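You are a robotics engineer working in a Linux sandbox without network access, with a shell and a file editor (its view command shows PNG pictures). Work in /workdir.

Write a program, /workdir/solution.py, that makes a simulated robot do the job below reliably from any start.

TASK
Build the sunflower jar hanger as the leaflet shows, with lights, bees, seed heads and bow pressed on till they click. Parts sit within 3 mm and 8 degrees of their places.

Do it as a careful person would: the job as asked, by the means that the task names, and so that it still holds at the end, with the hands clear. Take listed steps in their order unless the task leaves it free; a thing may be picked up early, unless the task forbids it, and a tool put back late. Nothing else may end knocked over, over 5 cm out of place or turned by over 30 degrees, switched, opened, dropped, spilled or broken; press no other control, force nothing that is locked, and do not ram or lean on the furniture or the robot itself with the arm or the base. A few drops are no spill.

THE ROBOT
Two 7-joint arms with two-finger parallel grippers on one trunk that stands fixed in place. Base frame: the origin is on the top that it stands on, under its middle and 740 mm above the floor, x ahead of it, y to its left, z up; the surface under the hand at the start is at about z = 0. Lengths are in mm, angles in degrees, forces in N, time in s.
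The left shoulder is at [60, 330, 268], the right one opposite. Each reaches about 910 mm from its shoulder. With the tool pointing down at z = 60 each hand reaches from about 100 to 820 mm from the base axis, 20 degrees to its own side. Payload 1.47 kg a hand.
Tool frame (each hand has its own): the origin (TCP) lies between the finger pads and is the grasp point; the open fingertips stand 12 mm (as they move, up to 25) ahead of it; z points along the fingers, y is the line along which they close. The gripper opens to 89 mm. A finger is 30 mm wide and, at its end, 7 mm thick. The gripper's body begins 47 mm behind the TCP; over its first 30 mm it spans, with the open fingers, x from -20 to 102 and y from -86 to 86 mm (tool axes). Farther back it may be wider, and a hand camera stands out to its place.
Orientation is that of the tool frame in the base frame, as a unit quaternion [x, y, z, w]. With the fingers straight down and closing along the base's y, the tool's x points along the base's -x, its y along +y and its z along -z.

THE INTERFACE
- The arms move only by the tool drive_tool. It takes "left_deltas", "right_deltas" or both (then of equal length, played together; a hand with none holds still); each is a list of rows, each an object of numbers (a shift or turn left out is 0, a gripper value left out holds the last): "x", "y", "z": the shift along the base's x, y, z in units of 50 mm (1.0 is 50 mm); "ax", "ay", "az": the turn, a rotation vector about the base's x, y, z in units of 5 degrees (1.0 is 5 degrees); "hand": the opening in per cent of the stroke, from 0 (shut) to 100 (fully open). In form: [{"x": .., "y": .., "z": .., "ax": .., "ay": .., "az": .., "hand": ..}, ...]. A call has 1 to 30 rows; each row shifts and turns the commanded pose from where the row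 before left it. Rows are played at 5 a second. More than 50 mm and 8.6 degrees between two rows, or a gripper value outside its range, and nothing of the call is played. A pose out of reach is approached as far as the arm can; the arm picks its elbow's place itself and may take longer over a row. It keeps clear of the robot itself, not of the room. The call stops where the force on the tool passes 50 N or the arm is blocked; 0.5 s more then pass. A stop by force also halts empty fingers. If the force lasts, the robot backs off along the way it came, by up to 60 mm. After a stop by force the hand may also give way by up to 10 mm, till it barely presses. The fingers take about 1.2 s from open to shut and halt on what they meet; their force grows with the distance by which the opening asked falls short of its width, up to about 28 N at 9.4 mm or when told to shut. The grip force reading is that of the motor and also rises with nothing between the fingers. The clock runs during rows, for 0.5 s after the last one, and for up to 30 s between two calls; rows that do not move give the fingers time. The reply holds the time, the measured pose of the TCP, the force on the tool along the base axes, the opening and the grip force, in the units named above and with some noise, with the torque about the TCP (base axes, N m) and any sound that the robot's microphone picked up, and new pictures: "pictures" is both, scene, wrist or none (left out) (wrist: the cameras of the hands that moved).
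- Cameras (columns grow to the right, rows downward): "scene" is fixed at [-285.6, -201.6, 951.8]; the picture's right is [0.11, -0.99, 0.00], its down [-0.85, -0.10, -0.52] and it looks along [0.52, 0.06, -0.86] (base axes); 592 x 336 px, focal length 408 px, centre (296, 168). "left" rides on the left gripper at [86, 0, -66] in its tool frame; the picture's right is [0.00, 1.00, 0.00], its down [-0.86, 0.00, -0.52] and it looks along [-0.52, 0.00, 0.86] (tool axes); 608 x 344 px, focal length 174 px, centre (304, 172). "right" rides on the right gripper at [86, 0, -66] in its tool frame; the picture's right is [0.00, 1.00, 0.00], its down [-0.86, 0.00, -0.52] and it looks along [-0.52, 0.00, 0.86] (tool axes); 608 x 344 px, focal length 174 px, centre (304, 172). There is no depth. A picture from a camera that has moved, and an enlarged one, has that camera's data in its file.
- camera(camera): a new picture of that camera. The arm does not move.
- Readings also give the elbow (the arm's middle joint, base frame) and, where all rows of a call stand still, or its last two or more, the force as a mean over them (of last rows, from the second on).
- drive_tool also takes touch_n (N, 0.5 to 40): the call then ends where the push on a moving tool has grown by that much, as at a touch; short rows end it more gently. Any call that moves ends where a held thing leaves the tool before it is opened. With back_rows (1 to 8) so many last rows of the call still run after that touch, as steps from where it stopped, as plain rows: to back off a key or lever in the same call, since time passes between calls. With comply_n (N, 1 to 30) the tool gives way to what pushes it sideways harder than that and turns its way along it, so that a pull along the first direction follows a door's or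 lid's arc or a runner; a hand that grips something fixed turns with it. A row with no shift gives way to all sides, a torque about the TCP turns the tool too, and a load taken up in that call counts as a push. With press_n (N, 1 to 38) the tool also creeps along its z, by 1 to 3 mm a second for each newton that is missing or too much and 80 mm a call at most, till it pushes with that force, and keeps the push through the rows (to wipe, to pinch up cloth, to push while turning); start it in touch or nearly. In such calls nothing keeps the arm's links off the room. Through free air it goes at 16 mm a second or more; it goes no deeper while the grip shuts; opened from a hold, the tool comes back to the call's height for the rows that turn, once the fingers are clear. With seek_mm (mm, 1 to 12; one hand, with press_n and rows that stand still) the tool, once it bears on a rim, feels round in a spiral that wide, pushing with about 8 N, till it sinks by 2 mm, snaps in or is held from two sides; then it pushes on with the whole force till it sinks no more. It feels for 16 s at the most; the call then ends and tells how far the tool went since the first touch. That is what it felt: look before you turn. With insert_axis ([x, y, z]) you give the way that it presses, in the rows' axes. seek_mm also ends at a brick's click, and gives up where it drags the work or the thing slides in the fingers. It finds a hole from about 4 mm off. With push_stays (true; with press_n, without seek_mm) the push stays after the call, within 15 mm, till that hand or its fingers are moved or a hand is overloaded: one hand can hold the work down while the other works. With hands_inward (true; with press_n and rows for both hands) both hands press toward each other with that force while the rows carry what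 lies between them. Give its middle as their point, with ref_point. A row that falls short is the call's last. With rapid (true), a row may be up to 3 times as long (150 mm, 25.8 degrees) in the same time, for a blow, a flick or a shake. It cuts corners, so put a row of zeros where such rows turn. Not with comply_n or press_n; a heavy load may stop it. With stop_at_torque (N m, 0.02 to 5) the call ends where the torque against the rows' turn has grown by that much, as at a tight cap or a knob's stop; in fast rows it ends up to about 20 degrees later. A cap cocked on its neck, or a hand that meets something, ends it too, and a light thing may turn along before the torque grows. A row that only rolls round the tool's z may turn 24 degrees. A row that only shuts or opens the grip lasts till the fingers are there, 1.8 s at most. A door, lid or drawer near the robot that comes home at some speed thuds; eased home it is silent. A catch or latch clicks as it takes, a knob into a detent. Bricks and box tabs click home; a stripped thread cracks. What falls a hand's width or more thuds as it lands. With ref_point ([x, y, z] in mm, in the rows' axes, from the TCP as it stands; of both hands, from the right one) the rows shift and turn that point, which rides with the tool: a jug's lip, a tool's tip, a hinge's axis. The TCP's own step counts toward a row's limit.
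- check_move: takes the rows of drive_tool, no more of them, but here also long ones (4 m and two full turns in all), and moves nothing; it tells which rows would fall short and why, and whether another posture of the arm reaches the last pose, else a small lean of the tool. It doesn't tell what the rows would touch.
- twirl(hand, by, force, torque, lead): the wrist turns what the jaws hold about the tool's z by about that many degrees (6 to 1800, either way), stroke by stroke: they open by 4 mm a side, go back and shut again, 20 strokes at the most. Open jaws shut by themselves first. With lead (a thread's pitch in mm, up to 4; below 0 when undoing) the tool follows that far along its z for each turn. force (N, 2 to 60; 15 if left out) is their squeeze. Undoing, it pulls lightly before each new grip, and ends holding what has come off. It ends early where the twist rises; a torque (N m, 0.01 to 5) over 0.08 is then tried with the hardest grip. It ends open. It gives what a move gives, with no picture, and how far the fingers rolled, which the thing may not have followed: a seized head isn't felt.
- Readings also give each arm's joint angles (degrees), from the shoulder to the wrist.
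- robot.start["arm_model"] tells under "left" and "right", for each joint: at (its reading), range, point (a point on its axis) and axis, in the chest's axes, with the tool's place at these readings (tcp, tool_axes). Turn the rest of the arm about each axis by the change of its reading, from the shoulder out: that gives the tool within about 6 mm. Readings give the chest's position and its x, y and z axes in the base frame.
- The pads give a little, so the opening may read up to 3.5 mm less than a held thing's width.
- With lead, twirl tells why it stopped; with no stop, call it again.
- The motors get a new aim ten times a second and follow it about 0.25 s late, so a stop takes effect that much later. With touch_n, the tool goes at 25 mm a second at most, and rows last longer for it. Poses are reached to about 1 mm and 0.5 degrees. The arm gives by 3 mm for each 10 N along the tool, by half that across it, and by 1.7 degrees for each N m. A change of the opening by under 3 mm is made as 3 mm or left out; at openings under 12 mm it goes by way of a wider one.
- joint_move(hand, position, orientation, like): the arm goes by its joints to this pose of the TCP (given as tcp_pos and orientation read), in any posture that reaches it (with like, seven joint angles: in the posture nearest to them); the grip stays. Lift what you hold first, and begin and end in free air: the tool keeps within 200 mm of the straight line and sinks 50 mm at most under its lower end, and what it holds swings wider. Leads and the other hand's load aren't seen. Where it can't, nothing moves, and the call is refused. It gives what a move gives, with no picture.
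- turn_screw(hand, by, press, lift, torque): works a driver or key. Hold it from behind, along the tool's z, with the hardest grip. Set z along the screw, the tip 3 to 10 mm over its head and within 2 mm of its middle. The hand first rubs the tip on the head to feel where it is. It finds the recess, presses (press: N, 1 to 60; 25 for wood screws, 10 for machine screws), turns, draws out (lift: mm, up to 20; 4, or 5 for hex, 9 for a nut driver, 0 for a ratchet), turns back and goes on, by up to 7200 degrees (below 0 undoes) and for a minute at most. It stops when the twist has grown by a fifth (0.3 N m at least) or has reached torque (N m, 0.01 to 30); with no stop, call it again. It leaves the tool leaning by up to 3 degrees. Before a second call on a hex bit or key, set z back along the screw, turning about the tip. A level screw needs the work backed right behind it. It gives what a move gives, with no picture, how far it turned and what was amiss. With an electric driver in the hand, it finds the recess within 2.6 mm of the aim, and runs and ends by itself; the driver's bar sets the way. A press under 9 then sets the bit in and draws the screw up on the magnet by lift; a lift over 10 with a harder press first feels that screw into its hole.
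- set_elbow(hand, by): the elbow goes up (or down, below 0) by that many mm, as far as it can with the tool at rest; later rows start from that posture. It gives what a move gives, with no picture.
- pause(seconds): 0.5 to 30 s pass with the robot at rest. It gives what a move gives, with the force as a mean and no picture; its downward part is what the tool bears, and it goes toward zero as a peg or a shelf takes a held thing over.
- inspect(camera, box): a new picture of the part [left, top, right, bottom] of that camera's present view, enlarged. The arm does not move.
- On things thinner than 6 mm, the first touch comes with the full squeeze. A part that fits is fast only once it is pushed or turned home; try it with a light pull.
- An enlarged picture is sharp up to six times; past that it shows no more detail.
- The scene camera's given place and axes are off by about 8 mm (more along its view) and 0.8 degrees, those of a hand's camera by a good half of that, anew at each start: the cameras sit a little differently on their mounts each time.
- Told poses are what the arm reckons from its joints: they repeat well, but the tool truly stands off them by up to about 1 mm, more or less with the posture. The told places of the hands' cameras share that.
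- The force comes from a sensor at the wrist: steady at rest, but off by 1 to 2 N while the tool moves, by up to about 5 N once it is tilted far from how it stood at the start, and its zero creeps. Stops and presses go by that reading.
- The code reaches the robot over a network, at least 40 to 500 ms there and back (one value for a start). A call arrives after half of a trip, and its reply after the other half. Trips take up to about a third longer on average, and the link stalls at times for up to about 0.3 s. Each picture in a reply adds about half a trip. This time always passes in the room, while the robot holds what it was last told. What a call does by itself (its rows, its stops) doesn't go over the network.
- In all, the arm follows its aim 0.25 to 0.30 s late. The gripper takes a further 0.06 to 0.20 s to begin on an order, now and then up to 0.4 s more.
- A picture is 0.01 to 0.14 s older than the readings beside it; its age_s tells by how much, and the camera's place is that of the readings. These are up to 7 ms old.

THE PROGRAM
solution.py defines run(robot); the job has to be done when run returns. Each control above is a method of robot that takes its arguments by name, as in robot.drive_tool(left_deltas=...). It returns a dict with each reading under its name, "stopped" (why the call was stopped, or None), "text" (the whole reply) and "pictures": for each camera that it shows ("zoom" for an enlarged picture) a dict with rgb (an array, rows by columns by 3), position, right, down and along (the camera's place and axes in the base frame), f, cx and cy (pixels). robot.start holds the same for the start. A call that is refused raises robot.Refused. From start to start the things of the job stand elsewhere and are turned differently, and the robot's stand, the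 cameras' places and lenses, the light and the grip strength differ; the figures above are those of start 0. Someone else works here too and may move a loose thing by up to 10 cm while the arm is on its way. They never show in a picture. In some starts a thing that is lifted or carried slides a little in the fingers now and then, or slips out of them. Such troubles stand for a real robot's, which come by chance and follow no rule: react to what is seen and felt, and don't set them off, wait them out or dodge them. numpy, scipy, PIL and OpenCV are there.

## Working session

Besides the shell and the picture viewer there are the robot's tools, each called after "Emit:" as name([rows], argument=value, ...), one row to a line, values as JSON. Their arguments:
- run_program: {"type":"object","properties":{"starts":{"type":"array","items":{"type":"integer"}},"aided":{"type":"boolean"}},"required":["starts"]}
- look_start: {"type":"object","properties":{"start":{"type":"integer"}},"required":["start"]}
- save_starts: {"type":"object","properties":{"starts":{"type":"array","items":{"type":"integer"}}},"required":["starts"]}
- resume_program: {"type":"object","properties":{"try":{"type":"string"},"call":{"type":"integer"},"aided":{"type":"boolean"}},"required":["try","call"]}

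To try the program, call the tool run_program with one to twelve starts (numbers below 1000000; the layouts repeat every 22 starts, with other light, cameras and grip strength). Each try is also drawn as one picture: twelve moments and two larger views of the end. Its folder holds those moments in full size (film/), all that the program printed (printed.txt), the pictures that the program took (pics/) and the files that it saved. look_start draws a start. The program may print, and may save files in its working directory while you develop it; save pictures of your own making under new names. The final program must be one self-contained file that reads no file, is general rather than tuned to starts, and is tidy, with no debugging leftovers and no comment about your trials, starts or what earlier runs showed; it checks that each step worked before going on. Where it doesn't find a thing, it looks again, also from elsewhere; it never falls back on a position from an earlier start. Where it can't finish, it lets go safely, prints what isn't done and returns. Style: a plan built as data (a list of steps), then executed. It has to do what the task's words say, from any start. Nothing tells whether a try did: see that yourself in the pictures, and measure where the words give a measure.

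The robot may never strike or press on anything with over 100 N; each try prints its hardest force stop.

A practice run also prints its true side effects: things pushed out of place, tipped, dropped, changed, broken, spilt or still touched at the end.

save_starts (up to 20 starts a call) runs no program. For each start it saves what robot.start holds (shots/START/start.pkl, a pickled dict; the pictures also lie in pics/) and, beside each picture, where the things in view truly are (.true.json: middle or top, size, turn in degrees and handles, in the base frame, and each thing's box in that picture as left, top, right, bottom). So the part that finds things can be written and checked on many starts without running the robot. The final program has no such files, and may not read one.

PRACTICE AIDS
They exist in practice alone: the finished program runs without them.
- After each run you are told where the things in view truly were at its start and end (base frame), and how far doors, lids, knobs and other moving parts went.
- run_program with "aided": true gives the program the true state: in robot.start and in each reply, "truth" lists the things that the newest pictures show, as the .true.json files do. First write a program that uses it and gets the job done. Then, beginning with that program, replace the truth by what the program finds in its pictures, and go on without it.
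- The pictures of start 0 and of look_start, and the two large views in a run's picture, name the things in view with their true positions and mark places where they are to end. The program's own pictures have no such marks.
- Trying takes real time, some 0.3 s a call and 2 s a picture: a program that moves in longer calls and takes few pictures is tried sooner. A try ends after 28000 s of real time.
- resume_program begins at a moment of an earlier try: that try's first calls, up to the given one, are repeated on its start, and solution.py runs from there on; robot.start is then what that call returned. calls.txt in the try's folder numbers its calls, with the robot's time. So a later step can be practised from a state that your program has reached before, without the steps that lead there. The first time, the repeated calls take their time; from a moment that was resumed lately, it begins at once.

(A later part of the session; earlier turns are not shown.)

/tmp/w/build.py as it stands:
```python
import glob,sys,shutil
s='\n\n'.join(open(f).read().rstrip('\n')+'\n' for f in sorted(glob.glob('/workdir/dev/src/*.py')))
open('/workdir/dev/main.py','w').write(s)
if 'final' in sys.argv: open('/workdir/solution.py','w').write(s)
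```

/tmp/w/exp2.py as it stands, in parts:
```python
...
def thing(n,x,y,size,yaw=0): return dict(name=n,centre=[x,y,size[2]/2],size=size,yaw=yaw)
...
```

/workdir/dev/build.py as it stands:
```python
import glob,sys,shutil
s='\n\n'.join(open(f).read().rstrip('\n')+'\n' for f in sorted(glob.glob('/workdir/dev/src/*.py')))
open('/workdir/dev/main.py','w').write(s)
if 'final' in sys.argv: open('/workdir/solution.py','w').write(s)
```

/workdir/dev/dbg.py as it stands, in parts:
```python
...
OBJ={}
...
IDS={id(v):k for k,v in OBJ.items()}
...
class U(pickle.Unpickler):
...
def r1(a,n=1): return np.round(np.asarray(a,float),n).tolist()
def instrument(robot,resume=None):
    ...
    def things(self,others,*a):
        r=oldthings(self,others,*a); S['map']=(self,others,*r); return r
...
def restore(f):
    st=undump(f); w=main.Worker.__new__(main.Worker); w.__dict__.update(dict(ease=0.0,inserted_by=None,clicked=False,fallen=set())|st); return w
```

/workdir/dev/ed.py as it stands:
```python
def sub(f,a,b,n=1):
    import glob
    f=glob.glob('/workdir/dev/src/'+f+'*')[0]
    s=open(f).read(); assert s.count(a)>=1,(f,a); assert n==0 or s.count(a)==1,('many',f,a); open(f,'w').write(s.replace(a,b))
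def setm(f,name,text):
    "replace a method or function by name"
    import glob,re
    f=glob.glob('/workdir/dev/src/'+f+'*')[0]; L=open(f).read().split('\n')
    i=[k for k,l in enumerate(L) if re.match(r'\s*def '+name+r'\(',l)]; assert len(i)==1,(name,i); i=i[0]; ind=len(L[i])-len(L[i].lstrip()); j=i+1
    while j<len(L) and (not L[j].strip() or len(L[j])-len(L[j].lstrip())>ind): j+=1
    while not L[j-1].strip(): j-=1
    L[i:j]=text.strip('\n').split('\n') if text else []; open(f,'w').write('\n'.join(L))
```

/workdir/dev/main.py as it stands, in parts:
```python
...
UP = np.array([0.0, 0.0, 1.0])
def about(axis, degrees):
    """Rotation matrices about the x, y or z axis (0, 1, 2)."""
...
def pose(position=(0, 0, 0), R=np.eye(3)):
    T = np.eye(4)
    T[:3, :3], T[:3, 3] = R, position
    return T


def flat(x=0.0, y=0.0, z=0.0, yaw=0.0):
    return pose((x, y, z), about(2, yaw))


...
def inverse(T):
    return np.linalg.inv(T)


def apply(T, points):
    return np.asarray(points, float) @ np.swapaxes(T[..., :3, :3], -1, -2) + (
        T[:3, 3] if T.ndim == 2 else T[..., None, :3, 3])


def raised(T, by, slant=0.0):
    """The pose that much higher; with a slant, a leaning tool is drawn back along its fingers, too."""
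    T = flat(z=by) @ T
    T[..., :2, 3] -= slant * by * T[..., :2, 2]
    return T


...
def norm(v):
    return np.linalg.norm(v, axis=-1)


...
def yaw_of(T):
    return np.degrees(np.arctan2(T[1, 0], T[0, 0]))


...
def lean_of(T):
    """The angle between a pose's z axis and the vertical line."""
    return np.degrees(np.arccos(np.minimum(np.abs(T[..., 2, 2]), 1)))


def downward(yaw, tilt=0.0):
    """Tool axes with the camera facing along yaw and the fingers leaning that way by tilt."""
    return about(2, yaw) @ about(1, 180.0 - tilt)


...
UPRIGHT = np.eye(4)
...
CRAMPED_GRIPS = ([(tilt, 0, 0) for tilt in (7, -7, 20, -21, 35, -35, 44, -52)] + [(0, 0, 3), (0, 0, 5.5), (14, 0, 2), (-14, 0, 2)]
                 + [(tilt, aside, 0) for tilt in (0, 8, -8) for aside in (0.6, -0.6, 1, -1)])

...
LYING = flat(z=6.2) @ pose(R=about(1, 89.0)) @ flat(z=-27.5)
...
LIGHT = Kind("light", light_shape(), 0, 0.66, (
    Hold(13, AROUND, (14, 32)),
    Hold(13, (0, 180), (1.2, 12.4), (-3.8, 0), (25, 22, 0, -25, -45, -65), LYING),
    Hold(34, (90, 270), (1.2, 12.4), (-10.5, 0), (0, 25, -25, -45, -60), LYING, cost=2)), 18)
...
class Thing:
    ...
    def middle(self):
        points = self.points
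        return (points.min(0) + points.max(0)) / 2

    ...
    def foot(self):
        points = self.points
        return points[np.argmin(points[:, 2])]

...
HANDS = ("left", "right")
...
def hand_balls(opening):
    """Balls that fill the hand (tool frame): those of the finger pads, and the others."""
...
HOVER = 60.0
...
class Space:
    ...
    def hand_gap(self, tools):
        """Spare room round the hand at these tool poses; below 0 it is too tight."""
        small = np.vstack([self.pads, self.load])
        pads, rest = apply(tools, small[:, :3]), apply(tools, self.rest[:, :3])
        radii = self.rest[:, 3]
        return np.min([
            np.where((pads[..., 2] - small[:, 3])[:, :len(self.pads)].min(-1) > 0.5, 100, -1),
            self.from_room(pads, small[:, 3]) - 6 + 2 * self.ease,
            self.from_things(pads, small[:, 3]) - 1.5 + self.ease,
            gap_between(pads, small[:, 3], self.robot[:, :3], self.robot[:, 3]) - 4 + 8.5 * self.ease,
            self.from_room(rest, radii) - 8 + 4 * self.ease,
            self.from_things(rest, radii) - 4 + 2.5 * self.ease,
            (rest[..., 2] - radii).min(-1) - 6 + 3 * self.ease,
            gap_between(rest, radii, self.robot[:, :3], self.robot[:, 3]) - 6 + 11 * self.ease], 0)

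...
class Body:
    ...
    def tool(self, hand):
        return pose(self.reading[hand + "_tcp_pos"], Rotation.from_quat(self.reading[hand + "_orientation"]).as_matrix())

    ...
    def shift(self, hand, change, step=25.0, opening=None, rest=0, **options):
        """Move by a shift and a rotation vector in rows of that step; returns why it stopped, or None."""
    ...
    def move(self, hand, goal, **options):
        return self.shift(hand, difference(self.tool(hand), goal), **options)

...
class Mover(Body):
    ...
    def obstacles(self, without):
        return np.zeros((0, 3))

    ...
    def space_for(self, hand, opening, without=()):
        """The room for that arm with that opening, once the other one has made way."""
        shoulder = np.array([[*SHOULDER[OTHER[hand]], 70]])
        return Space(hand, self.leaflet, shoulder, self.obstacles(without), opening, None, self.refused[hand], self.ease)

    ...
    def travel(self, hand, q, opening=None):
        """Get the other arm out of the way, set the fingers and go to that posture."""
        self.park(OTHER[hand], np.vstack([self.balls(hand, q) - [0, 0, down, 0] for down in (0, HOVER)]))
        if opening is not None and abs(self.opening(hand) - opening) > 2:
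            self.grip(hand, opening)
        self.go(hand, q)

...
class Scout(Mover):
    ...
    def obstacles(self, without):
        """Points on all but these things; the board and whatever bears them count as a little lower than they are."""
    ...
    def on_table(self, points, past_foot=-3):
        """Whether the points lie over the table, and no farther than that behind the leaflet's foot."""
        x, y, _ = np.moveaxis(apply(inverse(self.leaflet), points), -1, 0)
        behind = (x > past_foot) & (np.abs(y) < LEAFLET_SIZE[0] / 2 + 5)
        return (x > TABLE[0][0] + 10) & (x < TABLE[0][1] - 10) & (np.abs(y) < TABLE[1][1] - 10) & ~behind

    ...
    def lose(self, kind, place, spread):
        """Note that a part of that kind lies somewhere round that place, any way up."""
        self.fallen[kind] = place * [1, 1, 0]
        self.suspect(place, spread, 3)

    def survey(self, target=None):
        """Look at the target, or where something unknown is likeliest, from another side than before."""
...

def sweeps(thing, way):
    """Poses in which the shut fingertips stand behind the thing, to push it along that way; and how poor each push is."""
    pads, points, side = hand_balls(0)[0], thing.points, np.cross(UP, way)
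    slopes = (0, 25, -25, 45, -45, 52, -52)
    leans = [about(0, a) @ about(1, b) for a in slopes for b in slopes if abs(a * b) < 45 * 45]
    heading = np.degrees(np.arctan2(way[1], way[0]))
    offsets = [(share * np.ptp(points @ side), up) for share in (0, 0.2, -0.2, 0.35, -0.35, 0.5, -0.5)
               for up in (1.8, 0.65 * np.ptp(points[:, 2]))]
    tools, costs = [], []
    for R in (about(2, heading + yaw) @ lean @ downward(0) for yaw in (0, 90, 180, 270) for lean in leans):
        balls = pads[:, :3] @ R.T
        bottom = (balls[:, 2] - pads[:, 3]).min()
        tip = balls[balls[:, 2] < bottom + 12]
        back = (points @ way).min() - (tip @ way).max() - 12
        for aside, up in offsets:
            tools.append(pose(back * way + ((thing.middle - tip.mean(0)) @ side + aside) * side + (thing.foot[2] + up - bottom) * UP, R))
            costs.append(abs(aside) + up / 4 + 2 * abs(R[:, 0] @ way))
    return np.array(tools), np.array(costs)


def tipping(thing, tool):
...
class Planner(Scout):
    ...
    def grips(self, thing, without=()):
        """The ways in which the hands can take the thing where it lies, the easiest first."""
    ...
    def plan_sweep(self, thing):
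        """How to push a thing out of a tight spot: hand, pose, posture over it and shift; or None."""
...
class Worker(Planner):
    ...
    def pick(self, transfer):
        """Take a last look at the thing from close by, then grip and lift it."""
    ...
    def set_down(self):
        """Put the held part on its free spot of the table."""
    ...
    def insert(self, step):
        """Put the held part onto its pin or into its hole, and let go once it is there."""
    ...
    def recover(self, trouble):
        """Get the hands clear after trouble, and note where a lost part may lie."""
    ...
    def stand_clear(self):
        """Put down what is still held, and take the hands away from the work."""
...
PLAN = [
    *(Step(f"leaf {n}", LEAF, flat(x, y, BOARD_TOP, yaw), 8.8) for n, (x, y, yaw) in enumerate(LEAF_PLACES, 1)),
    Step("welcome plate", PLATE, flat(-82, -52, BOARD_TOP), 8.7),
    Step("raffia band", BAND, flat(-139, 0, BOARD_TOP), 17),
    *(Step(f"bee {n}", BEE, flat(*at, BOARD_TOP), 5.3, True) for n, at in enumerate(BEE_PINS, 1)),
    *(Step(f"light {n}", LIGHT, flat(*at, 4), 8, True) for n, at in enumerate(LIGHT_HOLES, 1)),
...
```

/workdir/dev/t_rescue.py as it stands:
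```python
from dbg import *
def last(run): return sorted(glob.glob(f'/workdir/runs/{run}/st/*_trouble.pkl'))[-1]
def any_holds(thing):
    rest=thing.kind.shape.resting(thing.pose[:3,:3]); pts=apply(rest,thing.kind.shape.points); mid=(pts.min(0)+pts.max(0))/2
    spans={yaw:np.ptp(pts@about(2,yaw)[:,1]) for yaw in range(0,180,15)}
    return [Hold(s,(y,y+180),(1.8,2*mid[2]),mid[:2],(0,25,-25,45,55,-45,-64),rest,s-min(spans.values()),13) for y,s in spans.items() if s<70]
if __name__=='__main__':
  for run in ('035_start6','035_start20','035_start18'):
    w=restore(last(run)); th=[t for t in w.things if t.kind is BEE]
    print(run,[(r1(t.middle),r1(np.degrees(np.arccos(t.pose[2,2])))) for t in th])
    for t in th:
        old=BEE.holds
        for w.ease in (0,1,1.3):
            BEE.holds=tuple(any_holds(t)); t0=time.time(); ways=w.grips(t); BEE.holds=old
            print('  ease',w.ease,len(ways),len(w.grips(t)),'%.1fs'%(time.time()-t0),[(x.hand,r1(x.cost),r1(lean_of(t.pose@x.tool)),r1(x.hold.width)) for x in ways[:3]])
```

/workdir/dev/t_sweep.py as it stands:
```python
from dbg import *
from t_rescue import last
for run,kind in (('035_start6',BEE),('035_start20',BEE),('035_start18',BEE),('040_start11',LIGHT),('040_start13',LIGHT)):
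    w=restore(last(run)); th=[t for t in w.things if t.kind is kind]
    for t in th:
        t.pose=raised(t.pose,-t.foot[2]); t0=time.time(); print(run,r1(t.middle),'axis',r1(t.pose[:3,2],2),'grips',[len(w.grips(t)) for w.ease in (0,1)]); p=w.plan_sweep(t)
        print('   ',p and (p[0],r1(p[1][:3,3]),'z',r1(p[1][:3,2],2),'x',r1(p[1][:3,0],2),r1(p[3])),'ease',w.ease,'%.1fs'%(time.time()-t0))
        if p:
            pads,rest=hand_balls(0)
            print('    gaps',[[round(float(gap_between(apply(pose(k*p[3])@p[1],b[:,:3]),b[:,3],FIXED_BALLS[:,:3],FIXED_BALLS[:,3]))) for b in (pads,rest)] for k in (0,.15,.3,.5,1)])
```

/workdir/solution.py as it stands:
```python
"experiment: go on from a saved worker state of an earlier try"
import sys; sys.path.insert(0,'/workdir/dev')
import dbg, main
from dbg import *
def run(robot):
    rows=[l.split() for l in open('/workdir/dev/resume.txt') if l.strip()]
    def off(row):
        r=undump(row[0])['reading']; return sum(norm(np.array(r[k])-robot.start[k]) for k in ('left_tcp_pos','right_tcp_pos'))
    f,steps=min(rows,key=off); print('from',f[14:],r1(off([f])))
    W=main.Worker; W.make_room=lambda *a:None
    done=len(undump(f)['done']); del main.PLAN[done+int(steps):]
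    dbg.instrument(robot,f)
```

Emit:
resume_program(try="040_start3", call=1044, aided=true)

```text
start 3: the program ran to its end; ended at 2132 s after 510 calls; force stops 0; side effects: none; picture: runs/043_start3/film.png
truly, at the start (base frame, mm): jar shaped board middle [364.0, -181.0, 27.0], turned -45.0 degrees; wooden leaf middle [693.0, -409.0, 5.0], turned -96.0 degrees; wooden leaf middle [572.0, -181.0, 5.0], turned 157.0 degrees; wooden leaf middle [731.0, -509.0, 5.0], turned -155.0 degrees; large orange petal ring middle [525.0, -368.0, 6.0], turned -34.0 degrees; large yellow petal ring middle [782.0, -282.0, 6.0], turned -161.0 degrees; small orange petal ring middle [533.0, -560.0, 6.0], turned 41.0 degrees; small yellow petal ring middle [850.0, -440.0, 6.0], turned -124.0 degrees; raffia band middle [208.0, -25.0, 6.0], turned -47.0 degrees; welcome plate middle [103.0, -105.0, 5.0], turned 40.0 degrees; peg light middle [301.0, 158.0, 6.0], turned 45.0 degrees; peg light middle [124.0, 34.0, 6.0], turned -91.0 degrees; peg light middle [467.0, -32.0, 6.0], turned 53.0 degrees; peg light middle [417.0, 8.0, 6.0], turned -176.0 degrees; resin bee middle [41.0, 160.0, 7.0], turned -49.0 degrees; resin bee middle [175.0, -342.0, 7.0], turned 42.0 degrees
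truly, at the end (base frame, mm): jar shaped board middle [366.0, -181.0, 27.0], turned -43.0 degrees; wooden leaf middle [478.0, -256.0, 17.0], turned -163.0 degrees; wooden leaf middle [465.0, -187.0, 17.0], turned 157.0 degrees; wooden leaf middle [357.0, -253.0, 17.0], turned -28.0 degrees; large orange petal ring middle [525.0, -368.0, 6.0], turned -34.0 degrees; large yellow petal ring middle [782.0, -282.0, 6.0], turned -161.0 degrees; small orange petal ring middle [533.0, -560.0, 6.0], turned 41.0 degrees; small yellow petal ring middle [850.0, -440.0, 6.0], turned -124.0 degrees; raffia band middle [271.0, -92.0, 18.0], turned -43.0 degrees; welcome plate middle [277.0, -169.0, 17.0], turned 47.0 degrees; peg light middle [389.0, -88.0, 21.0], turned 150.0 degrees; peg light middle [296.0, -234.0, 21.0], turned 156.0 degrees; peg light middle [526.0, -222.0, 21.0], turned -58.0 degrees; peg light middle [461.0, -146.0, 21.0], turned 63.0 degrees; peg light middle [365.0, -301.0, 21.0], turned -87.0 degrees; resin bee middle [331.0, -129.0, 20.0], turned 137.0 degrees
from 040_start3/st/1044_state.pkl 8.2
```

Emit:
resume_program(try="040_start9", call=1022, aided=true)

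```text
start 9: the program ran to its end; ended at 3464 s after 1105 calls; force stops 0; side effects: none; picture: runs/044_start9/film.png
truly, at the start (base frame, mm): jar shaped board middle [384.0, -215.0, 27.0], turned -81.0 degrees; wooden leaf middle [167.0, -199.0, 5.0], turned 89.0 degrees; wooden leaf middle [298.0, -611.0, 5.0], turned 147.0 degrees; wooden leaf middle [518.0, -537.0, 5.0], turned -19.0 degrees; large orange petal ring middle [251.0, -755.0, 6.0], turned 25.0 degrees; large yellow petal ring middle [222.0, -482.0, 6.0], turned -67.0 degrees; small orange petal ring middle [623.0, -672.0, 6.0], turned 179.0 degrees; small yellow petal ring middle [602.0, -492.0, 6.0], turned -175.0 degrees; raffia band middle [289.0, 21.0, 6.0], turned -97.0 degrees; welcome plate middle [299.0, 93.0, 5.0], turned 5.0 degrees; peg light middle [182.0, 102.0, 6.0], turned -137.0 degrees; peg light middle [229.0, 139.0, 6.0], turned -145.0 degrees; peg light middle [287.0, 323.0, 6.0], turned -134.0 degrees; peg light middle [218.0, -102.0, 6.0], turned 135.0 degrees; peg light middle [419.0, 31.0, 6.0], turned 40.0 degrees; resin bee middle [552.0, 88.0, 7.0], turned 60.0 degrees
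truly, at the end (base frame, mm): jar shaped board middle [384.0, -215.0, 27.0], turned -81.0 degrees; wooden leaf middle [334.0, -267.0, 17.0], turned -66.0 degrees; wooden leaf middle [460.0, -280.0, 17.0], turned 119.0 degrees; wooden leaf middle [428.0, -342.0, 17.0], turned 161.0 degrees; large orange petal ring middle [251.0, -755.0, 6.0], turned 25.0 degrees; large yellow petal ring middle [222.0, -482.0, 6.0], turned -67.0 degrees; small orange petal ring middle [623.0, -672.0, 6.0], turned 179.0 degrees; small yellow petal ring middle [602.0, -492.0, 6.0], turned -175.0 degrees; raffia band middle [363.0, -87.0, 18.0], turned -80.0 degrees; welcome plate middle [321.0, -151.0, 17.0], turned 10.0 degrees; peg light middle [297.0, -214.0, 21.0], turned 174.0 degrees; peg light middle [310.0, -309.0, 21.0], turned -44.0 degrees; resin bee middle [388.0, -152.0, 20.0], turned 99.0 degrees; resin bee middle [343.0, -208.0, 20.0], turned 99.0 degrees; resin bee middle [710.0, 149.0, 9.0], turned 59.0 degrees; red seed head middle [390.0, -457.0, 6.0], turned 84.0 degrees
from 040_start9/st/1022_state.pkl 9.1
```

```bash
cd /workdir && for r in 042_start13 043_start3 044_start9; do echo == $r; grep -E "plan |SWEEP|TROUBLE|PRESS|CHECK|PRINT|END|picked" runs/$r/trace.txt | cut -c1-190 | head -42; done
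```

```text
== 042_start13
[0 1563s]  plan light 5 cpu2 None
[17 1579s]  plan light 5 cpu1 None
[33 1593s]  plan light 5 cpu0 light@[547.4, -11.3, 17.0] y-66.6 l49.3 right c8.7 tilt52 open 25 ease 0.0  
[40 1612s] PRINT light 5: the light isn't where it was
[40 1612s] TROUBLE Trouble the light isn't where it was
[57 1622s]  plan light 5 cpu1 light@[183.1, -176.8, 6.5] y-157.5 l89.0 left c7.6 tilt0 open 25 ease 0.0  -> [118.0, -134.0]
[75 1658s]   picked w 12.4
[84 1672s]  plan light 5 cpu1 light@[125.8, -120.3, 6.2] y60.0 l89.0 left c8.2 tilt25 open 25 ease 0.0  -> [165.0, -52.0]
[95 1689s]   picked w 12.4
[106 1707s]  plan light 5 cpu0 light@[165.1, -52.3, 17.1] y-150.0 l0.0 left c1.4 tilt0 open 25 ease 0.0  
[119 1723s]   picked w 12.4
[135 1757s]   pressplan left tilt0 ease 0.0
[142 1769s]   PRESS light 5 left clicks 1 maxF 19
[147 1772s]   CHECK light 5 True q0.86 rel [-0.9, 0.6, -0.2, 0.5, 0.9, 0.4] light@[242.8, -282.3, 20.8] y-90.5 l1.1 T[242.0, -282.0, 21.0] y100.0 tilt0 z[4.0, 39.0]
[166 1802s] PRINT The jar hanger is built.
[166 1802s] END real 370
== 043_start3
[0 1465s]  plan light 5 cpu0 None
[4 1473s] PRINT light 5: the left arm was stopped on its way: it fell short
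[4 1473s] TROUBLE Trouble the left arm was stopped on its way: it fell short
[4 1473s]  plan light 5 cpu0 None
[19 1484s]  plan light 5 cpu0 None
[36 1498s]  plan light 5 cpu1 light@[641.1, -291.8, 6.5] y-33.5 l89.0 right c8.1 tilt25 open 25 ease 0.0  -> [632.0, -286.0]
[49 1531s]   picked w 12.8
[58 1546s]  plan light 5 cpu0 light@[632.3, -286.5, 17.1] y90.0 l0.0 right c1.6 tilt0 open 25 ease 0.0  
[71 1563s]   picked w 12.5
[85 1578s]   pressplan right tilt0 ease 0.0
[92 1590s]   PRESS light 5 right clicks 1 maxF 16
[97 1593s]   CHECK light 5 True q1.00 rel [-0.4, 0.1, -0.2, 0.2, 2.0, -0.0] light@[365.9, -300.2, 20.9] y-43.1 l2.0 T[365.0, -301.0, 21.0] y-87.0 tilt0 z[4.0, 39.0]
[119 1613s]   CHECK light 1 False q0.00 rel [0.0, 0.0, -0.0, -0.0, -0.0, -0.0] light@[389.6, -87.0, 21.0] y-43.1 l0.0 T[389.0, -88.0, 21.0] y150.0 tilt0 z[4.0, 39.0]
[131 1630s]   CHECK light 1 True q0.78 rel [-0.1, -0.1, -0.0, 0.0, 0.0, 0.0] light@[388.7, -88.1, 21.3] y-43.1 l0.0 T[389.0, -88.0, 21.0] y150.0 tilt0 z[4.0, 39.0]
[136 1634s]   CHECK light 2 False q0.35 rel [-0.1, -0.1, 0.1, -0.1, 0.2, -0.0] light@[460.7, -145.8, 21.4] y-43.1 l0.2 
[142 1639s]   CHECK light 2 False q0.41 rel [-0.0, -0.4, 0.1, -0.9, 0.2, 0.0] light@[460.8, -145.6, 21.3] y-43.1 l1.0 
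[147 1643s]   CHECK light 2 False q0.45 rel [0.3, -0.2, 0.0, 0.0, -0.6, -0.2] light@[460.5, -146.0, 21.3] y-43.3 l0.6 
[152 1646s]   CHECK light 2 False q0.00 rel [-0.0, 0.0, 0.0, -0.0, 0.0, 0.0] light@[460.7, -145.8, 21.2] y-43.1 l0.0 
[162 1661s]   CHECK light 2 False q0.38 rel [-0.3, -0.1, 0.0, -0.1, 0.1, 0.1] light@[461.5, -144.4, 21.2] y-43.0 l0.1 
[168 1668s]   CHECK light 2 False q0.37 rel [0.3, 0.0, 0.0, -0.3, 0.0, -0.0] light@[461.8, -144.8, 20.9] y-43.1 l0.3 
[168 1668s] PRINT light 2: it has come loose
[173 1672s]   CHECK light 3 False q0.25 rel [0.9, -0.0, 0.3, 0.0, -0.1, -0.0] light@[528.3, -224.8, 22.0] y-43.2 l0.1 
[184 1687s]   CHECK light 3 False q0.42 rel [0.1, -0.0, -0.0, 0.8, 1.0, 0.2] light@[526.1, -223.0, 21.1] y-43.0 l1.2 
[189 1691s]   CHECK light 3 False q0.37 rel [0.2, 0.0, 0.1, 0.3, -0.1, 0.0] light@[526.4, -222.7, 21.2] y-43.1 l0.3 
[194 1694s]   CHECK light 3 False q0.30 rel [-0.1, -0.5, -0.1, -0.0, 0.0, 0.0] light@[525.5, -222.7, 20.7] y-43.0 l0.1 
[206 1712s]   CHECK light 3 False q0.39 rel [0.1, -0.2, 0.0, 0.7, 0.3, -0.0] light@[526.7, -221.8, 20.8] y-43.1 l0.8 
[211 1715s]   CHECK light 3 False q0.34 rel [0.3, 0.0, 0.0, 0.1, -0.1, -0.1] light@[527.1, -221.4, 20.7] y-43.2 l0.1 
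[211 1715s] PRINT light 3: it has come loose
[216 1718s]   CHECK light 4 False q0.25 rel [1.0, -0.7, 0.4, -0.1, -0.1, 0.0] light@[296.8, -235.7, 22.8] y-43.2 l0.1 
[229 1738s]   CHECK light 4 False q0.37 rel [0.3, 0.2, 0.0, -0.1, -0.2, -0.0] light@[296.0, -233.7, 20.9] y-43.1 l0.2 
[234 1741s]   CHECK light 4 False q0.40 rel [-0.1, 0.4, 0.1, 0.6, 0.4, -0.0] light@[295.9, -234.0, 21.1] y-43.1 l0.7 
[239 1745s]   CHECK light 4 False q0.00 rel [-0.0, 0.0, 0.0, -0.0, -0.0, -0.0] light@[295.0, -233.3, 20.3] y-43.1 l0.1 
[252 1764s]   CHECK light 4 False q0.41 rel [0.0, -0.4, 0.0, -0.5, 0.0, 0.0] light@[296.5, -232.8, 21.1] y-43.0 l0.5 
[257 1768s]   CHECK light 4 False q0.40 rel [0.3, -0.2, 0.0, -1.1, -0.0, -0.1] light@[297.0, -233.0, 21.0] y-43.2 l1.1 
[257 1768s] PRINT light 4: it has come loose
[262 1771s]   CHECK light 5 False q0.00 rel [0.0, 0.0, 0.0, 0.0, -0.0, 0.0] light@[365.6, -301.7, 22.3] y-43.2 l0.1 T[365.0, -301.0, 21.0] y-87.0 tilt0 z[4.0, 39.0]
[275 1790s]   CHECK light 5 True q0.78 rel [0.2, 0.2, 0.0, 0.3, -0.3, 0.0] light@[364.4, -301.0, 21.1] y-43.1 l0.4 T[365.0, -301.0, 21.0] y-87.0 tilt0 z[4.0, 39.0]
[275 1790s]  plan light 2 cpu1 light@[234.0, -270.9, 6.5] y-57.3 l89.0 right c10.4 tilt25 open 25 ease 0.0  -> [105.0, -166.0]
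[290 1818s]   picked w 12.5
[300 1835s]  plan light 2 cpu0 light@[105.1, -165.8, 17.1] y-120.0 l0.0 left c2.6 tilt0 open 25 ease 0.0  
[318 1866s]   picked w 12.5
[332 1881s]   pressplan left tilt0 ease 0.0
== 044_start9
[0 1330s]  plan light 5 cpu0 None
[16 1341s]  plan light 5 cpu0 None
[33 1353s]  plan light 5 cpu1 light@[226.3, -78.7, 6.5] y65.4 l89.0 right c8.8 tilt25 open 25 ease 0.0  -> [190.0, -205.0]
[45 1384s]   picked w 12.8
[56 1401s]  plan light 5 cpu0 light@[189.9, -204.7, 17.1] y-120.0 l0.0 left c2.4 tilt0 open 25 ease 0.0  
[74 1432s]   picked w 12.4
[88 1448s]   pressplan left tilt0 ease 0.0
[95 1461s]   PRESS light 5 left clicks 1 maxF 19
[100 1464s]   CHECK light 5 True q0.97 rel [0.5, 1.0, -0.3, 0.8, -0.3, -0.1] light@[310.4, -310.1, 20.8] y-80.8 l0.8 T[310.0, -309.0, 21.0] y-44.0 tilt0 z[4.0, 39.0]
[125 1495s]   CHECK light 1 False q0.00 rel [0.0, 0.0, -0.0, 0.0, -0.0, -0.0] light@[459.6, -154.2, 21.4] y-80.5 l0.0 T[459.0, -155.0, 21.0] y-34.0 tilt0 z[4.0, 39.0]
[135 1510s]   CHECK light 1 True q0.85 rel [-0.2, 0.4, 0.0, 0.5, 0.3, -0.1] light@[458.8, -155.4, 20.8] y-80.8 l0.6 T[459.0, -155.0, 21.0] y-34.0 tilt0 z[4.0, 39.0]
[140 1512s]   CHECK light 2 False q0.32 rel [-0.4, 0.1, 0.0, 0.1, 0.3, -0.0] light@[480.5, -244.8, 20.9] y-80.7 l0.3 
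[146 1517s]   CHECK light 2 False q0.29 rel [-0.2, -0.0, 0.0, -0.1, 0.1, -0.0] light@[480.4, -246.0, 21.2] y-80.7 l0.1 
[152 1524s]   CHECK light 2 False q0.35 rel [0.2, -0.0, 0.0, -0.3, 0.0, 0.1] light@[480.7, -245.8, 21.3] y-80.6 l0.3 
[157 1528s]   CHECK light 2 False q0.32 rel [0.4, -0.9, -0.2, -0.1, -0.1, -0.0] light@[477.8, -245.1, 20.0] y-80.5 l0.2 
[168 1542s]   CHECK light 2 False q0.42 rel [0.3, -0.3, 0.0, 0.4, -0.1, -0.1] light@[480.7, -244.2, 20.7] y-80.6 l0.5 
[173 1546s]   CHECK light 2 False q0.36 rel [0.3, 0.2, 0.1, 0.3, 0.2, 0.0] light@[482.0, -244.4, 20.8] y-80.4 l0.5 
[173 1546s] PRINT light 2: it has come loose
[178 1549s]   CHECK light 3 True q0.81 rel [0.5, -0.4, 0.2, 0.0, 0.2, -0.1] light@[486.2, -345.2, 20.5] y-80.9 l0.2 T[487.0, -345.0, 21.0] y-38.0 tilt0 z[4.0, 39.0]
[183 1551s]   CHECK light 4 False q0.21 rel [-0.3, 0.1, -0.1, 0.0, 0.0, 0.0] light@[296.6, -213.0, 20.5] y-80.7 l0.1 
[193 1565s]   CHECK light 4 False q0.37 rel [0.0, -0.3, 0.1, -0.1, -0.1, 0.1] light@[295.7, -214.6, 21.1] y-80.6 l0.1 
[198 1569s]   CHECK light 4 False q0.38 rel [0.2, -0.1, 0.0, -0.1, 0.5, 0.0] light@[296.2, -215.0, 21.2] y-80.7 l0.5 
[203 1572s]   CHECK light 4 False q0.37 rel [0.3, 0.0, -0.0, 0.0, -0.0, 0.0] light@[295.5, -215.7, 20.9] y-80.5 l0.0 
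[214 1585s]   CHECK light 4 False q0.41 rel [0.4, -0.0, 0.0, -0.1, 0.0, -0.1] light@[296.9, -213.5, 21.4] y-80.6 l0.0 
[219 1589s]   CHECK light 4 False q0.33 rel [0.4, 0.3, 0.0, 0.5, -0.1, -0.1] light@[297.7, -213.8, 21.0] y-80.6 l0.5 
[219 1589s] PRINT light 4: it has come loose
[224 1593s]   CHECK light 5 True q0.96 rel [0.6, -0.2, 0.2, -0.3, -0.0, 0.0] light@[310.0, -308.3, 20.7] y-80.8 l0.4 T[310.0, -309.0, 21.0] y-44.0 tilt0 z[4.0, 39.0]
[224 1593s]  plan light 2 cpu1 light@[103.8, -47.5, 6.5] y-87.5 l89.0 left c8.4 tilt25 open 25 ease 0.0  -> [136.0, -23.0]
[240 1621s]   picked w 12.8
[250 1636s]  plan light 2 cpu0 light@[136.2, -22.8, 17.1] y150.0 l0.0 left c2.1 tilt0 open 25 ease 0.0  
[262 1652s]   picked w 12.8
[277 1669s]   pressplan left tilt0 ease 0.0
[284 1681s]   PRESS light 2 left clicks 1 maxF 18
[289 1684s]   CHECK light 2 True q0.90 rel [0.1, -0.3, -0.1, -1.6, -0.9, 0.2] light@[481.3, -245.1, 21.0] y-80.4 l1.8 T[481.0, -244.0, 21.0] y-78.0 tilt0 z[4.0, 39.0]
[289 1684s]  plan light 4 cpu3 None
[307 1698s]  plan light 4 cpu3 None
[323 1717s]  plan light 4 cpu2 None
[323 1717s]   SWEEP light@[558.8, -23.1, 6.5] y-168.7 l89.0 ('right', [529.4, -55.4, 29.5], 'z', [0.71, 0.0, -0.71], [0.0, 90.0, 0.0]) ease 1.3 cpu17
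[350 1778s]  plan light 4 cpu1 None
[350 1778s]   SWEEP light@[529.5, -342.5, 6.5] y-98.0 l89.0 ('right', [521.4, -383.3, 33.1], 'z', [0.0, 0.0, -1.0], [0.0, 90.0, 0.0]) ease 1.3 cpu17
[372 1828s]  plan light 4 cpu1 None
[372 1828s]   SWEEP light@[530.7, -335.4, 6.5] y-93.8 l89.0 ('right', [519.2, -368.1, 35.1], 'z', [0.71, -0.0, -0.71], [0.0, 90.0, 0.0]) ease 1.3 cpu20
```

```bash
cd /workdir && awk -F'[][ ]' '$2+0>=289' runs/044_start9/trace.txt | grep -E "plan light 4 cpu[0-9]+ light|SWEEP|TROUBLE|PRESS|PRINT|END|picked" | cut -c1-190 | head -50; echo; awk -F'[][ ]' '$2+0>=332' runs/043_start3/trace.txt | grep -E "plan light . cpu[0-9]+ light|SWEEP|TROUBLE|PRESS|PRINT|END|picked" | cut -c1-170; cat dev/raw.py
```

```text
[323 1717s]   SWEEP light@[558.8, -23.1, 6.5] y-168.7 l89.0 ('right', [529.4, -55.4, 29.5], 'z', [0.71, 0.0, -0.71], [0.0, 90.0, 0.0]) ease 1.3 cpu17
[350 1778s]   SWEEP light@[529.5, -342.5, 6.5] y-98.0 l89.0 ('right', [521.4, -383.3, 33.1], 'z', [0.0, 0.0, -1.0], [0.0, 90.0, 0.0]) ease 1.3 cpu17
[372 1828s]   SWEEP light@[530.7, -335.4, 6.5] y-93.8 l89.0 ('right', [519.2, -368.1, 35.1], 'z', [0.71, -0.0, -0.71], [0.0, 90.0, 0.0]) ease 1.3 cpu20
[394 1888s]   SWEEP light@[534.6, -289.8, 6.5] y-91.4 l89.0 ('right', [523.3, -330.4, 32.6], 'z', [0.42, -0.0, -0.91], [0.0, 90.0, 0.0]) ease 1.3 cpu13
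[414 1939s]   SWEEP light@[535.8, -265.0, 6.5] y-90.9 l89.0 ('right', [523.7, -298.9, 35.2], 'z', [0.38, -0.42, -0.82], [0.0, 90.0, 0.0]) ease 1.3 cpu13
[435 1984s]   SWEEP light@[535.9, -253.4, 6.5] y-91.2 l89.0 ('left', [523.8, -287.2, 35.2], 'z', [0.38, -0.42, -0.82], [0.0, 90.0, 0.0]) ease 1.3 cpu11
[464 2046s]   SWEEP light@[537.0, -222.5, 6.5] y-90.8 l89.0 ('right', [525.8, -263.1, 32.6], 'z', [0.42, 0.0, -0.91], [0.0, 90.0, 0.0]) ease 1.3 cpu9
[485 2087s]   SWEEP light@[536.9, -203.4, 6.5] y-91.3 l89.0 ('left', [525.6, -244.0, 32.6], 'z', [0.42, -0.0, -0.91], [0.0, 90.0, 0.0]) ease 1.3 cpu9
[511 2145s]   SWEEP light@[540.9, -161.3, 6.5] y-90.0 l89.0 ('right', [528.1, -189.0, 34.5], 'z', [0.3, -0.71, -0.64], [0.0, 90.0, 0.0]) ease 1.3 cpu14
[535 2204s]   SWEEP light@[540.9, -142.4, 6.5] y-91.1 l89.0 ('left', [525.5, -175.0, 34.1], 'z', [0.79, -0.0, -0.62], [0.0, 90.0, 0.0]) ease 1.3 cpu16
[561 2266s]   SWEEP light@[540.1, -141.3, 6.5] y-82.8 l89.0 ('left', [528.8, -169.2, 34.5], 'z', [0.3, -0.71, -0.64], [0.0, 90.0, 0.0]) ease 1.3 cpu15
[585 2323s]   SWEEP light@[539.8, -100.1, 6.5] y-77.9 l89.0 ('left', [528.6, -141.8, 35.2], 'z', [0.38, 0.42, -0.82], [0.0, 90.0, 0.0]) ease 1.3 cpu21
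[606 2378s] PRINT light 4: no light can be found that a hand can take
[606 2378s] TROUBLE Missing no light can be found that a hand can take
[631 2414s]   SWEEP light@[540.3, -92.1, 6.5] y-77.4 l89.0 ('left', [526.4, -126.1, 35.2], 'z', [0.38, -0.42, -0.82], [0.0, 90.0, 0.0]) ease 1.3 cpu25
[653 2474s]   SWEEP light@[541.7, -74.4, 6.5] y-83.8 l89.0 ('left', [521.9, -115.2, 29.5], 'z', [0.71, -0.0, -0.71], [0.0, 90.0, 0.0]) ease 1.3 cpu24
[677 2532s]   SWEEP light@[542.1, -70.5, 6.5] y-90.2 l89.0 ('right', [531.3, -98.2, 34.5], 'z', [0.3, -0.71, -0.64], [0.0, 90.0, 0.0]) ease 1.3 cpu27
[701 2596s]   SWEEP light@[540.4, -50.8, 6.5] y-88.8 l89.0 ('right', [528.8, -83.5, 34.1], 'z', [0.79, -0.0, -0.62], [0.0, 90.0, 0.0]) ease 1.3 cpu25
[724 2654s]   SWEEP light@[541.9, -44.5, 6.5] y-92.1 l89.0 ('right', [530.5, -85.2, 32.6], 'z', [0.42, -0.0, -0.91], [0.0, 90.0, 0.0]) ease 1.3 cpu23
[745 2708s]   SWEEP light@[545.4, -34.1, 6.5] y-89.4 l89.0 ('right', [530.7, -75.0, 34.5], 'z', [0.3, 0.71, -0.64], [0.0, 90.0, 0.0]) ease 1.3 cpu22
[774 2776s]   SWEEP light@[546.8, -12.5, 6.5] y-89.4 l89.0 ('right', [526.5, -53.1, 27.8], 'z', [0.79, -0.0, -0.62], [0.0, 90.0, 0.0]) ease 1.3 cpu20
[798 2837s]   SWEEP light@[548.7, -8.9, 6.5] y-92.0 l89.0 ('left', [528.3, -49.6, 27.8], 'z', [0.79, 0.0, -0.62], [0.0, 90.0, 0.0]) ease 1.3 cpu19
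[826 2909s]   SWEEP light@[550.9, 5.4, 6.5] y-93.5 l89.0 ('left', [554.3, 51.1, 34.5], 'z', [-0.09, -0.76, -0.64], [-45.0, -77.9, 0.0]) ease 1.3 cpu17
[847 2965s]   SWEEP light@[547.2, -7.9, 6.5] y-85.4 l89.0 ('left', [531.0, -40.6, 34.1], 'z', [0.79, -0.0, -0.62], [0.0, 90.0, 0.0]) ease 1.3 cpu18
[871 3025s]   SWEEP light@[547.8, -6.6, 6.5] y-87.3 l89.0 ('left', [532.8, -34.3, 34.5], 'z', [0.3, -0.71, -0.64], [0.0, 90.0, 0.0]) ease 1.3 cpu18
[898 3088s]   SWEEP light@[547.9, 6.0, 6.5] y-84.0 l89.0 ('right', [522.6, -29.7, 35.2], 'z', [0.48, 0.31, -0.82], [23.3, 86.9, 0.0]) ease 1.3 cpu18
[921 3149s] PRINT light 4: no light can be found that a hand can take
[921 3149s] TROUBLE Missing no light can be found that a hand can take
[951 3187s]   SWEEP light@[551.5, 10.8, 6.5] y-88.9 l89.0 ('right', [525.1, -23.8, 32.6], 'z', [0.41, -0.11, -0.91], [23.3, 86.9, 0.0]) ease 1.3 cpu18
[974 3243s]   SWEEP light@[553.6, 25.2, 6.5] y-99.0 l89.0 ('right', [568.0, 50.2, 27.7], 'z', [0.76, 0.09, -0.64], [-77.9, -45.0, 0.0]) ease 1.3 cpu20
[997 3302s]  plan light 4 cpu1 light@[535.7, 11.1, 6.5] y-91.4 l89.0 right c18.5 tilt60 open 46 ease 0.0  -> [258.0, 6.0]
[1011 3335s]   picked w 34.4
[1023 3357s]  plan light 4 cpu1 light@[258.3, 22.5, 6.2] y90.0 l89.0 right c9.0 tilt25 open 25 ease 0.0  -> [258.0, 33.0]
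[1036 3376s]   picked w 12.4
[1044 3389s] PRINT light 4: the light can't be set down
[1044 3389s] TROUBLE Trouble the light can't be set down
[1053 3401s] PRINT light 4: the light can't be set down
[1053 3401s] TROUBLE Trouble the light can't be set down
[1063 3414s]  plan light 4 cpu0 light@[195.1, -54.8, 17.1] y-120.0 l0.0 right c3.1 tilt0 open 25 ease 0.0  
[1074 3430s]   picked w 12.4
[1096 3457s]   PRESS light 4 right clicks 1 maxF 28
[1103 3464s] PRINT The jar hanger is built.
[1103 3464s] END real 2662

[339 1893s]   PRESS light 2 left clicks 1 maxF 19
[344 1896s]  plan light 3 cpu1 light@[540.7, -165.5, 6.5] y-171.0 l89.0 right c9.9 tilt25 open 25 ease 0.0  -> [632.0, -286.0]
[360 1924s]   picked w 12.5
[370 1940s]  plan light 3 cpu0 light@[632.3, -286.5, 17.1] y90.0 l0.0 right c1.0 tilt0 open 25 ease 0.0  
[382 1956s]   picked w 12.5
[403 1983s]   PRESS light 3 right clicks 1 maxF 17
[408 1986s]  plan light 4 cpu1 light@[230.7, 71.5, 6.5] y124.2 l89.0 right c9.7 tilt0 open 46 ease 0.0  -> [299.0, 187.0]
[420 2006s]   picked w 34.5
[429 2018s]  plan light 4 cpu1 light@[291.1, 201.3, 6.2] y120.0 l89.0 right c9.8 tilt25 open 25 ease 0.0  -> [107.0, -81.0]
[443 2040s]   picked w 12.5
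[453 2056s]  plan light 4 cpu0 light@[107.4, -81.0, 17.1] y-150.0 l0.0 left c3.2 tilt0 open 25 ease 0.0  
[472 2091s]   picked w 12.5
[494 2120s]   PRESS light 4 left clicks 1 maxF 30
[503 2132s] PRINT The jar hanger is built.
[503 2132s] END real 712
"raw.py out x y r scale  files.. : crops of saved stock pictures round a point"
from dbg import *
def crop(f,c,r,size=330,over=True):
    d=undump(f); p=unpack(d['pics'][-1]); pts=box((c[0]-r,c[1]-r,10),(c[0]+r,c[1]+r,40)); q=p.crop(pts,0,1e9)
    out=np.zeros((size,size,3),np.uint8)
    if q is None: return out
    k=size/max(q.rgb.shape[:2]); im=cv2.resize(q.rgb[...,::-1],None,fx=k,fy=k,interpolation=cv2.INTER_CUBIC)[:size,:size].copy()
    for t in d.get('found',[d.get('thing')])*over:
        for a in edges(q,t.kind.shape,t.pose,2.5)[1]: cv2.circle(im,tuple(np.int32(((a+.5)*k-.5)*16)),9,(255,0,255),-1,cv2.LINE_AA,4)
    out[:im.shape[0],:im.shape[1]]=im; cv2.putText(out,f.split('start')[1].replace('/st/',' ')[:-4],(2,14),0,0.5,(0,0,255),1); return out
def after(run,n,k=1,kind='stock'): return [f for f in sorted(glob.glob(f'/workdir/runs/{run}/st/*_{kind}.pkl')) if int(f.split('/')[-1][:4])>=n][:k]
def sheet(ims,cols=5):
    while len(ims)%cols: ims.append(0*ims[0])
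    cv2.imwrite('/workdir/v/m.png',np.vstack([np.hstack(ims[i:i+cols]) for i in range(0,len(ims),cols)]))
```

```bash
cd /workdir/dev && cat > t_tmp.py <<'E'
from ed import *
sub('10','''                 + [(tilt, aside, 0) for tilt in (0, 8, -8) for aside in (0.6, -0.6, 1, -1)])''','''                 + [(tilt, aside, 0) for tilt in (0, 8, -8) for aside in (0.6, -0.6, 1, -1)] + [(-58, 1, 0), (-58, 1, 1.7)])''')
setm('80','sweeps','''
def sweeps(thing, way):
    """Poses in which the shut fingertips stand behind the thing, to push it along that way; and how poor each push is."""
    pads, points, side = hand_balls(0)[0], thing.points, np.cross(UP, way)
    slopes = (0, 25, -25, 45, -45, 52, -52)
    leans = [about(0, a) @ about(1, b) for a in slopes for b in slopes if abs(a * b) < 45 * 45]
    heading = np.degrees(np.arctan2(way[1], way[0]))
    offsets = np.array([aside * side + (thing.foot[2] + up) * UP for aside in range(-12, 13, 3) for up in (1.8, 6)])
    tools, costs = [], []
    for R in (about(2, heading + yaw) @ lean @ downward(0) for yaw in (0, 90, 180, 270) for lean in leans):
        balls = pads[:, :3] @ R.T
        bottom = (balls[:, 2] - pads[:, 3]).min()
        back = (points @ way).min() - (balls[balls[:, 2] < bottom + 16] @ way).max() - 12
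        places = offsets + back * way + (thing.middle - balls[balls[:, 2] < bottom + 8].mean(0)) @ side * side - bottom * UP
        miss = (norm(np.cross(places[:, None] + balls - thing.middle, way)) - pads[:, 3]).min(1)
        near = miss < min(0.2 * np.ptp(points @ side), 0.3 * np.ptp(points[:, 2]))
        tools += [pose(place, R) for place in places[near]]
        costs += list(2.5 * np.maximum(miss[near] + 2, 0) + norm(offsets[near]) / 4)
    return np.array(tools), np.array(costs)
''')
E
python3 t_tmp.py && python3 build.py && cat > t_tmp.py <<'E'
from dbg import *
w=restore('/workdir/runs/044_start9/st/0606_trouble.pkl'); print(r1(w.leaflet[:2,3]),r1(yaw_of(w.leaflet)),r1(w.board.middle))
t=Thing(LIGHT,UPRIGHT); w.things=[o for o in w.things if o.kind is not LIGHT]+[t]
for x,y,yaw in ((535.9,-253.4,-91.2),(540.9,-142.4,-91.1),(540.3,-92.1,-77.4),(541.9,-44.5,-92.1),(529.5,-342.5,-98)):
    t.pose=flat(x,y,0,yaw)@LYING; t.pose=pose(np.r_[(x,y)-t.middle[:2],0])@t.pose
    ways=[w.grips(t) for w.ease in (0,.3,1)]; t0=time.time(); p=w.plan_sweep(t)
    print(r1(apply(inverse(w.leaflet),t.middle)),[len(a) for a in ways],[(a.hand,r1(a.cost),r1(lean_of(t.pose@a.tool)),a.hold.width) for a in ways[-1][:2]],p and (p[0],r1(p[1][:3,3]),'z',r1(p[1][:3,2],2),'x',r1(p[1][:3,0],2),r1(p[3])),'%.0fs'%(time.time()-t0))
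E
python3 t_tmp.py & python3 t_sweep.py > /tmp/sw.txt; wait; cat /tmp/sw.txt
```

```text
[540.4, -197.0] -2.0 [389.3, -225.2, 26.6]
[-2.5, -56.5, 6.2] [0, 0, 0] [] None 13s
[-1.4, 54.6, 6.2] [0, 0, 2] [('right', 9.6, 58.0, 34), ('left', 11.4, 58.0, 34)] ('left', [524.4, -173.5, 26.5], 'z', [0.26, -0.79, -0.56], 'x', [-0.33, -0.62, 0.71], [0.0, 90.0, 0.0]) 16s
[-3.7, 104.9, 6.2] [0, 0, 0] [] ('left', [525.8, -126.1, 28.2], 'z', [0.38, -0.42, -0.82], 'x', [0.18, 0.91, -0.38], [0.0, 90.0, 0.0]) 22s
[-3.8, 152.5, 6.2] [0, 4, 4] [('left', 8.5, 58.0, 34), ('left', 8.9, 58.0, 34)] ('left', [527.4, -78.4, 28.2], 'z', [0.38, -0.42, -0.82], 'x', [0.18, 0.91, -0.38], [0.0, 90.0, 0.0]) 21s
[-5.8, -145.8, 6.2] [0, 0, 2] [('left', 8.7, 58.0, 34), ('right', 10.2, 58.0, 34)] ('right', [520.5, -383.3, 30.2], 'z', [-0.0, -0.0, -1.0], 'x', [0.0, 1.0, -0.0], [0.0, 90.0, 0.0]) 21s
035_start6 [622.4, 34.9, 7.4] axis [0.0, -0.0, 1.0] grips [0, 0]
    ('left', [654.7, 54.1, 24.8], 'z', [0.42, -0.64, -0.64], 'x', [-0.91, -0.3, -0.3], [-90.0, 0.0, 0.0]) ease 1.3 16.6s
    gaps [[546, 423], [534, 410], [522, 397], [506, 381], [467, 339]]
035_start20 [58.9, -20.9, 13.5] axis [-0.32, 0.68, -0.66] grips [0, 0]
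    ('right', [77.1, 17.2, 26.9], 'z', [-0.71, -0.0, -0.71], 'x', [0.0, 1.0, -0.0], [-0.0, -90.0, 0.0]) ease 1.3 23.5s
    gaps [[-1, -1], [-2, -4], [-2, -3], [0, 4], [24, 36]]
035_start18 [147.5, 363.0, 9.5] axis [-0.84, 0.55, -0.02] grips [0, 0]
    ('left', [160.7, 329.0, 29.0], 'z', [-0.64, -0.42, -0.64], 'x', [-0.3, 0.91, -0.3], [0.0, 90.0, 0.0]) ease 1.3 15.1s
    gaps [[-2, -1], [-1, 1], [1, 5], [4, 13], [27, 43]]
040_start11 [140.5, -345.9, 6.5] axis [-0.79, 0.62, 0.02] grips [0, 0]
    ('right', [143.4, -392.3, 22.9], 'z', [-0.22, 0.8, -0.56], 'x', [0.96, 0.09, -0.26], [23.3, 86.9, 0.0]) ease 1.3 19.5s
    gaps [[1, 14], [-4, 7], [-6, 3], [-5, 0], [7, -1]]
040_start13 [122.6, -299.1, 6.5] axis [0.56, -0.83, 0.02] grips [0, 0]
    ('right', [118.1, -246.9, 24.8], 'z', [-0.34, -0.69, -0.64], 'x', [-0.71, 0.64, -0.3], [45.0, -77.9, 0.0]) ease 1.3 20.4s
    gaps [[5, 14], [0, 6], [-2, 0], [-4, -6], [0, -5]]
```

```bash
cd /workdir/dev && cat > t_tmp.py <<'E'
from ed import *
sub('80','near = miss < min(0.2 * np.ptp(points @ side), 0.3 * np.ptp(points[:, 2]))','near = miss < 0.33 * min(np.ptp(points @ side), np.ptp(points[:, 2]))')
sub('30','- 6 + 2 * self.ease,','- 6 + 2.7 * self.ease,')
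E
python3 t_tmp.py && python3 build.py && cat > x_stage.py <<'E'
"experiment: roll lights into tight spots, then fit them"
import sys; sys.path.insert(0,'/workdir/dev')
import dbg, main
from dbg import *
DUMMY=replace(LIGHT,name='other'); dbg.OBJ['kother']=DUMMY; dbg.IDS[id(DUMMY)]='kother'
def stage(w,place,way,far):
    yaw=np.degrees(np.arctan2(way[1],way[0]))+90; best=[]
    for t in [t for t in w.things if t.kind is LIGHT and t.rest is LYING]:
        for g in w.grips(t)[:40:3]:
            poses=[flat(0,0,0,y)@LYING for y in (yaw,yaw+180)]; poses=[pose((place-Thing(LIGHT,T).middle)*[1,1,0])@T for T in poses]
            c=w.costs(w.space_for(g.hand,g.hold.width+12,(t,)),poses,g.tool[None])[0][:,0]
            best+=[replace(g,cost=g.cost+a,spot=T) for a,T in zip(c,poses) if np.isfinite(a)]
    if not best: return main.print('STAGE none')
    w.pick(min(best,key=lambda g:g.cost)); w.set_down(); t=w.things[-1]
    tools,poor=sweeps(t,way); opts=[]; w.ease=1.0
    for hand in HANDS:
        free=np.flatnonzero(w.space_for(hand,0,(t,)).hand_gap(pose(far*way)@tools)>0)
        c,q=(a[0] for a in w.costs(w.space_for(hand,0),[np.eye(4)],tools[free])); c=c+poor[free]+8*np.abs(tools[free][:,:3,0]@way)+8*np.abs(tools[free][:,:3,2]@np.cross(UP,way))
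        opts+=[(a,hand,T,b) for a,T,b in zip(c,tools[free],q) if np.isfinite(a)]
    if opts:
        _,hand,T,q=min(opts,key=lambda o:o[0]); w.travel(hand,q,0); w.move(hand,raised(T,25),rest=2); w.move(hand,T,step=3,touch_n=4,rest=1); w.shift(hand,far*way,step=9); w.shift(hand,[0,0,HOVER],step=15)
    w.things.remove(t); w.lose(LIGHT,place+30*way,70); w.ease=0.0; main.print('STAGED',r1(place,0),len(opts)); return True
def run(robot):
    W=main.Worker; main.PLAN[:]=[s for s in PLAN if s.kind is LIGHT]; W.look_over=lambda w:None; old=W.carry_out; oldtr=W.transfers; S=dict(keep=[],n=0)
    rng=np.random.default_rng(int(abs(robot.start['left_tcp_pos'][0]*10)))
    def room(w,steps):
        for k in range(9):
            if sum(t.kind is LIGHT for t in w.things)<5 or k<4: w.survey()
    def transfers(w,step):
        hid=[t for t in w.things if t.kind is LIGHT and any(norm(t.middle-m)<20 for m in S['keep'])]
        for t in hid: t.kind=DUMMY
        return oldtr(w,step)
    def carry_out(w,step):
        if step in w.done or S['n']>=5: return
        S['n']+=1
        for t in w.things:
            if t.kind is DUMMY: t.kind=LIGHT
        S['keep']=[]; near=cKDTree(w.obstacles(())[:,:2]); c=[]
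        if S['n']%2:
            for y in rng.uniform(-170,170,30): c.append((apply(w.leaflet,[-36,y,0]),w.leaflet[:3,0],32))
        else:
            for az in rng.uniform(-60,110,30):
                s=rng.choice([-1,1]); out=about(2,-s*az)[:,0]; c.append((np.array([60,s*330,0])+122*out,-out,38))
        c=[a for a in c if min(near.query(a[0][:2])[0],near.query((a[0]-25*a[1])[:2])[0])>34 and w.on_table(a[0])]
        try:
            if not any(stage(w,*a) for a in c[:5]): return
            S['keep']=[t.middle for t in w.things if t.kind is LIGHT]; old(w,step)
        except Trouble as e:
            main.print('GAVE UP',e); w.recover(e)
            if w.held: w.stand_clear()
    W.make_room,W.transfers,W.carry_out=room,transfers,carry_out
    dbg.instrument(robot)
E
cd ..; cp dev/x_stage.py solution.py
```

```text
(no output)
```

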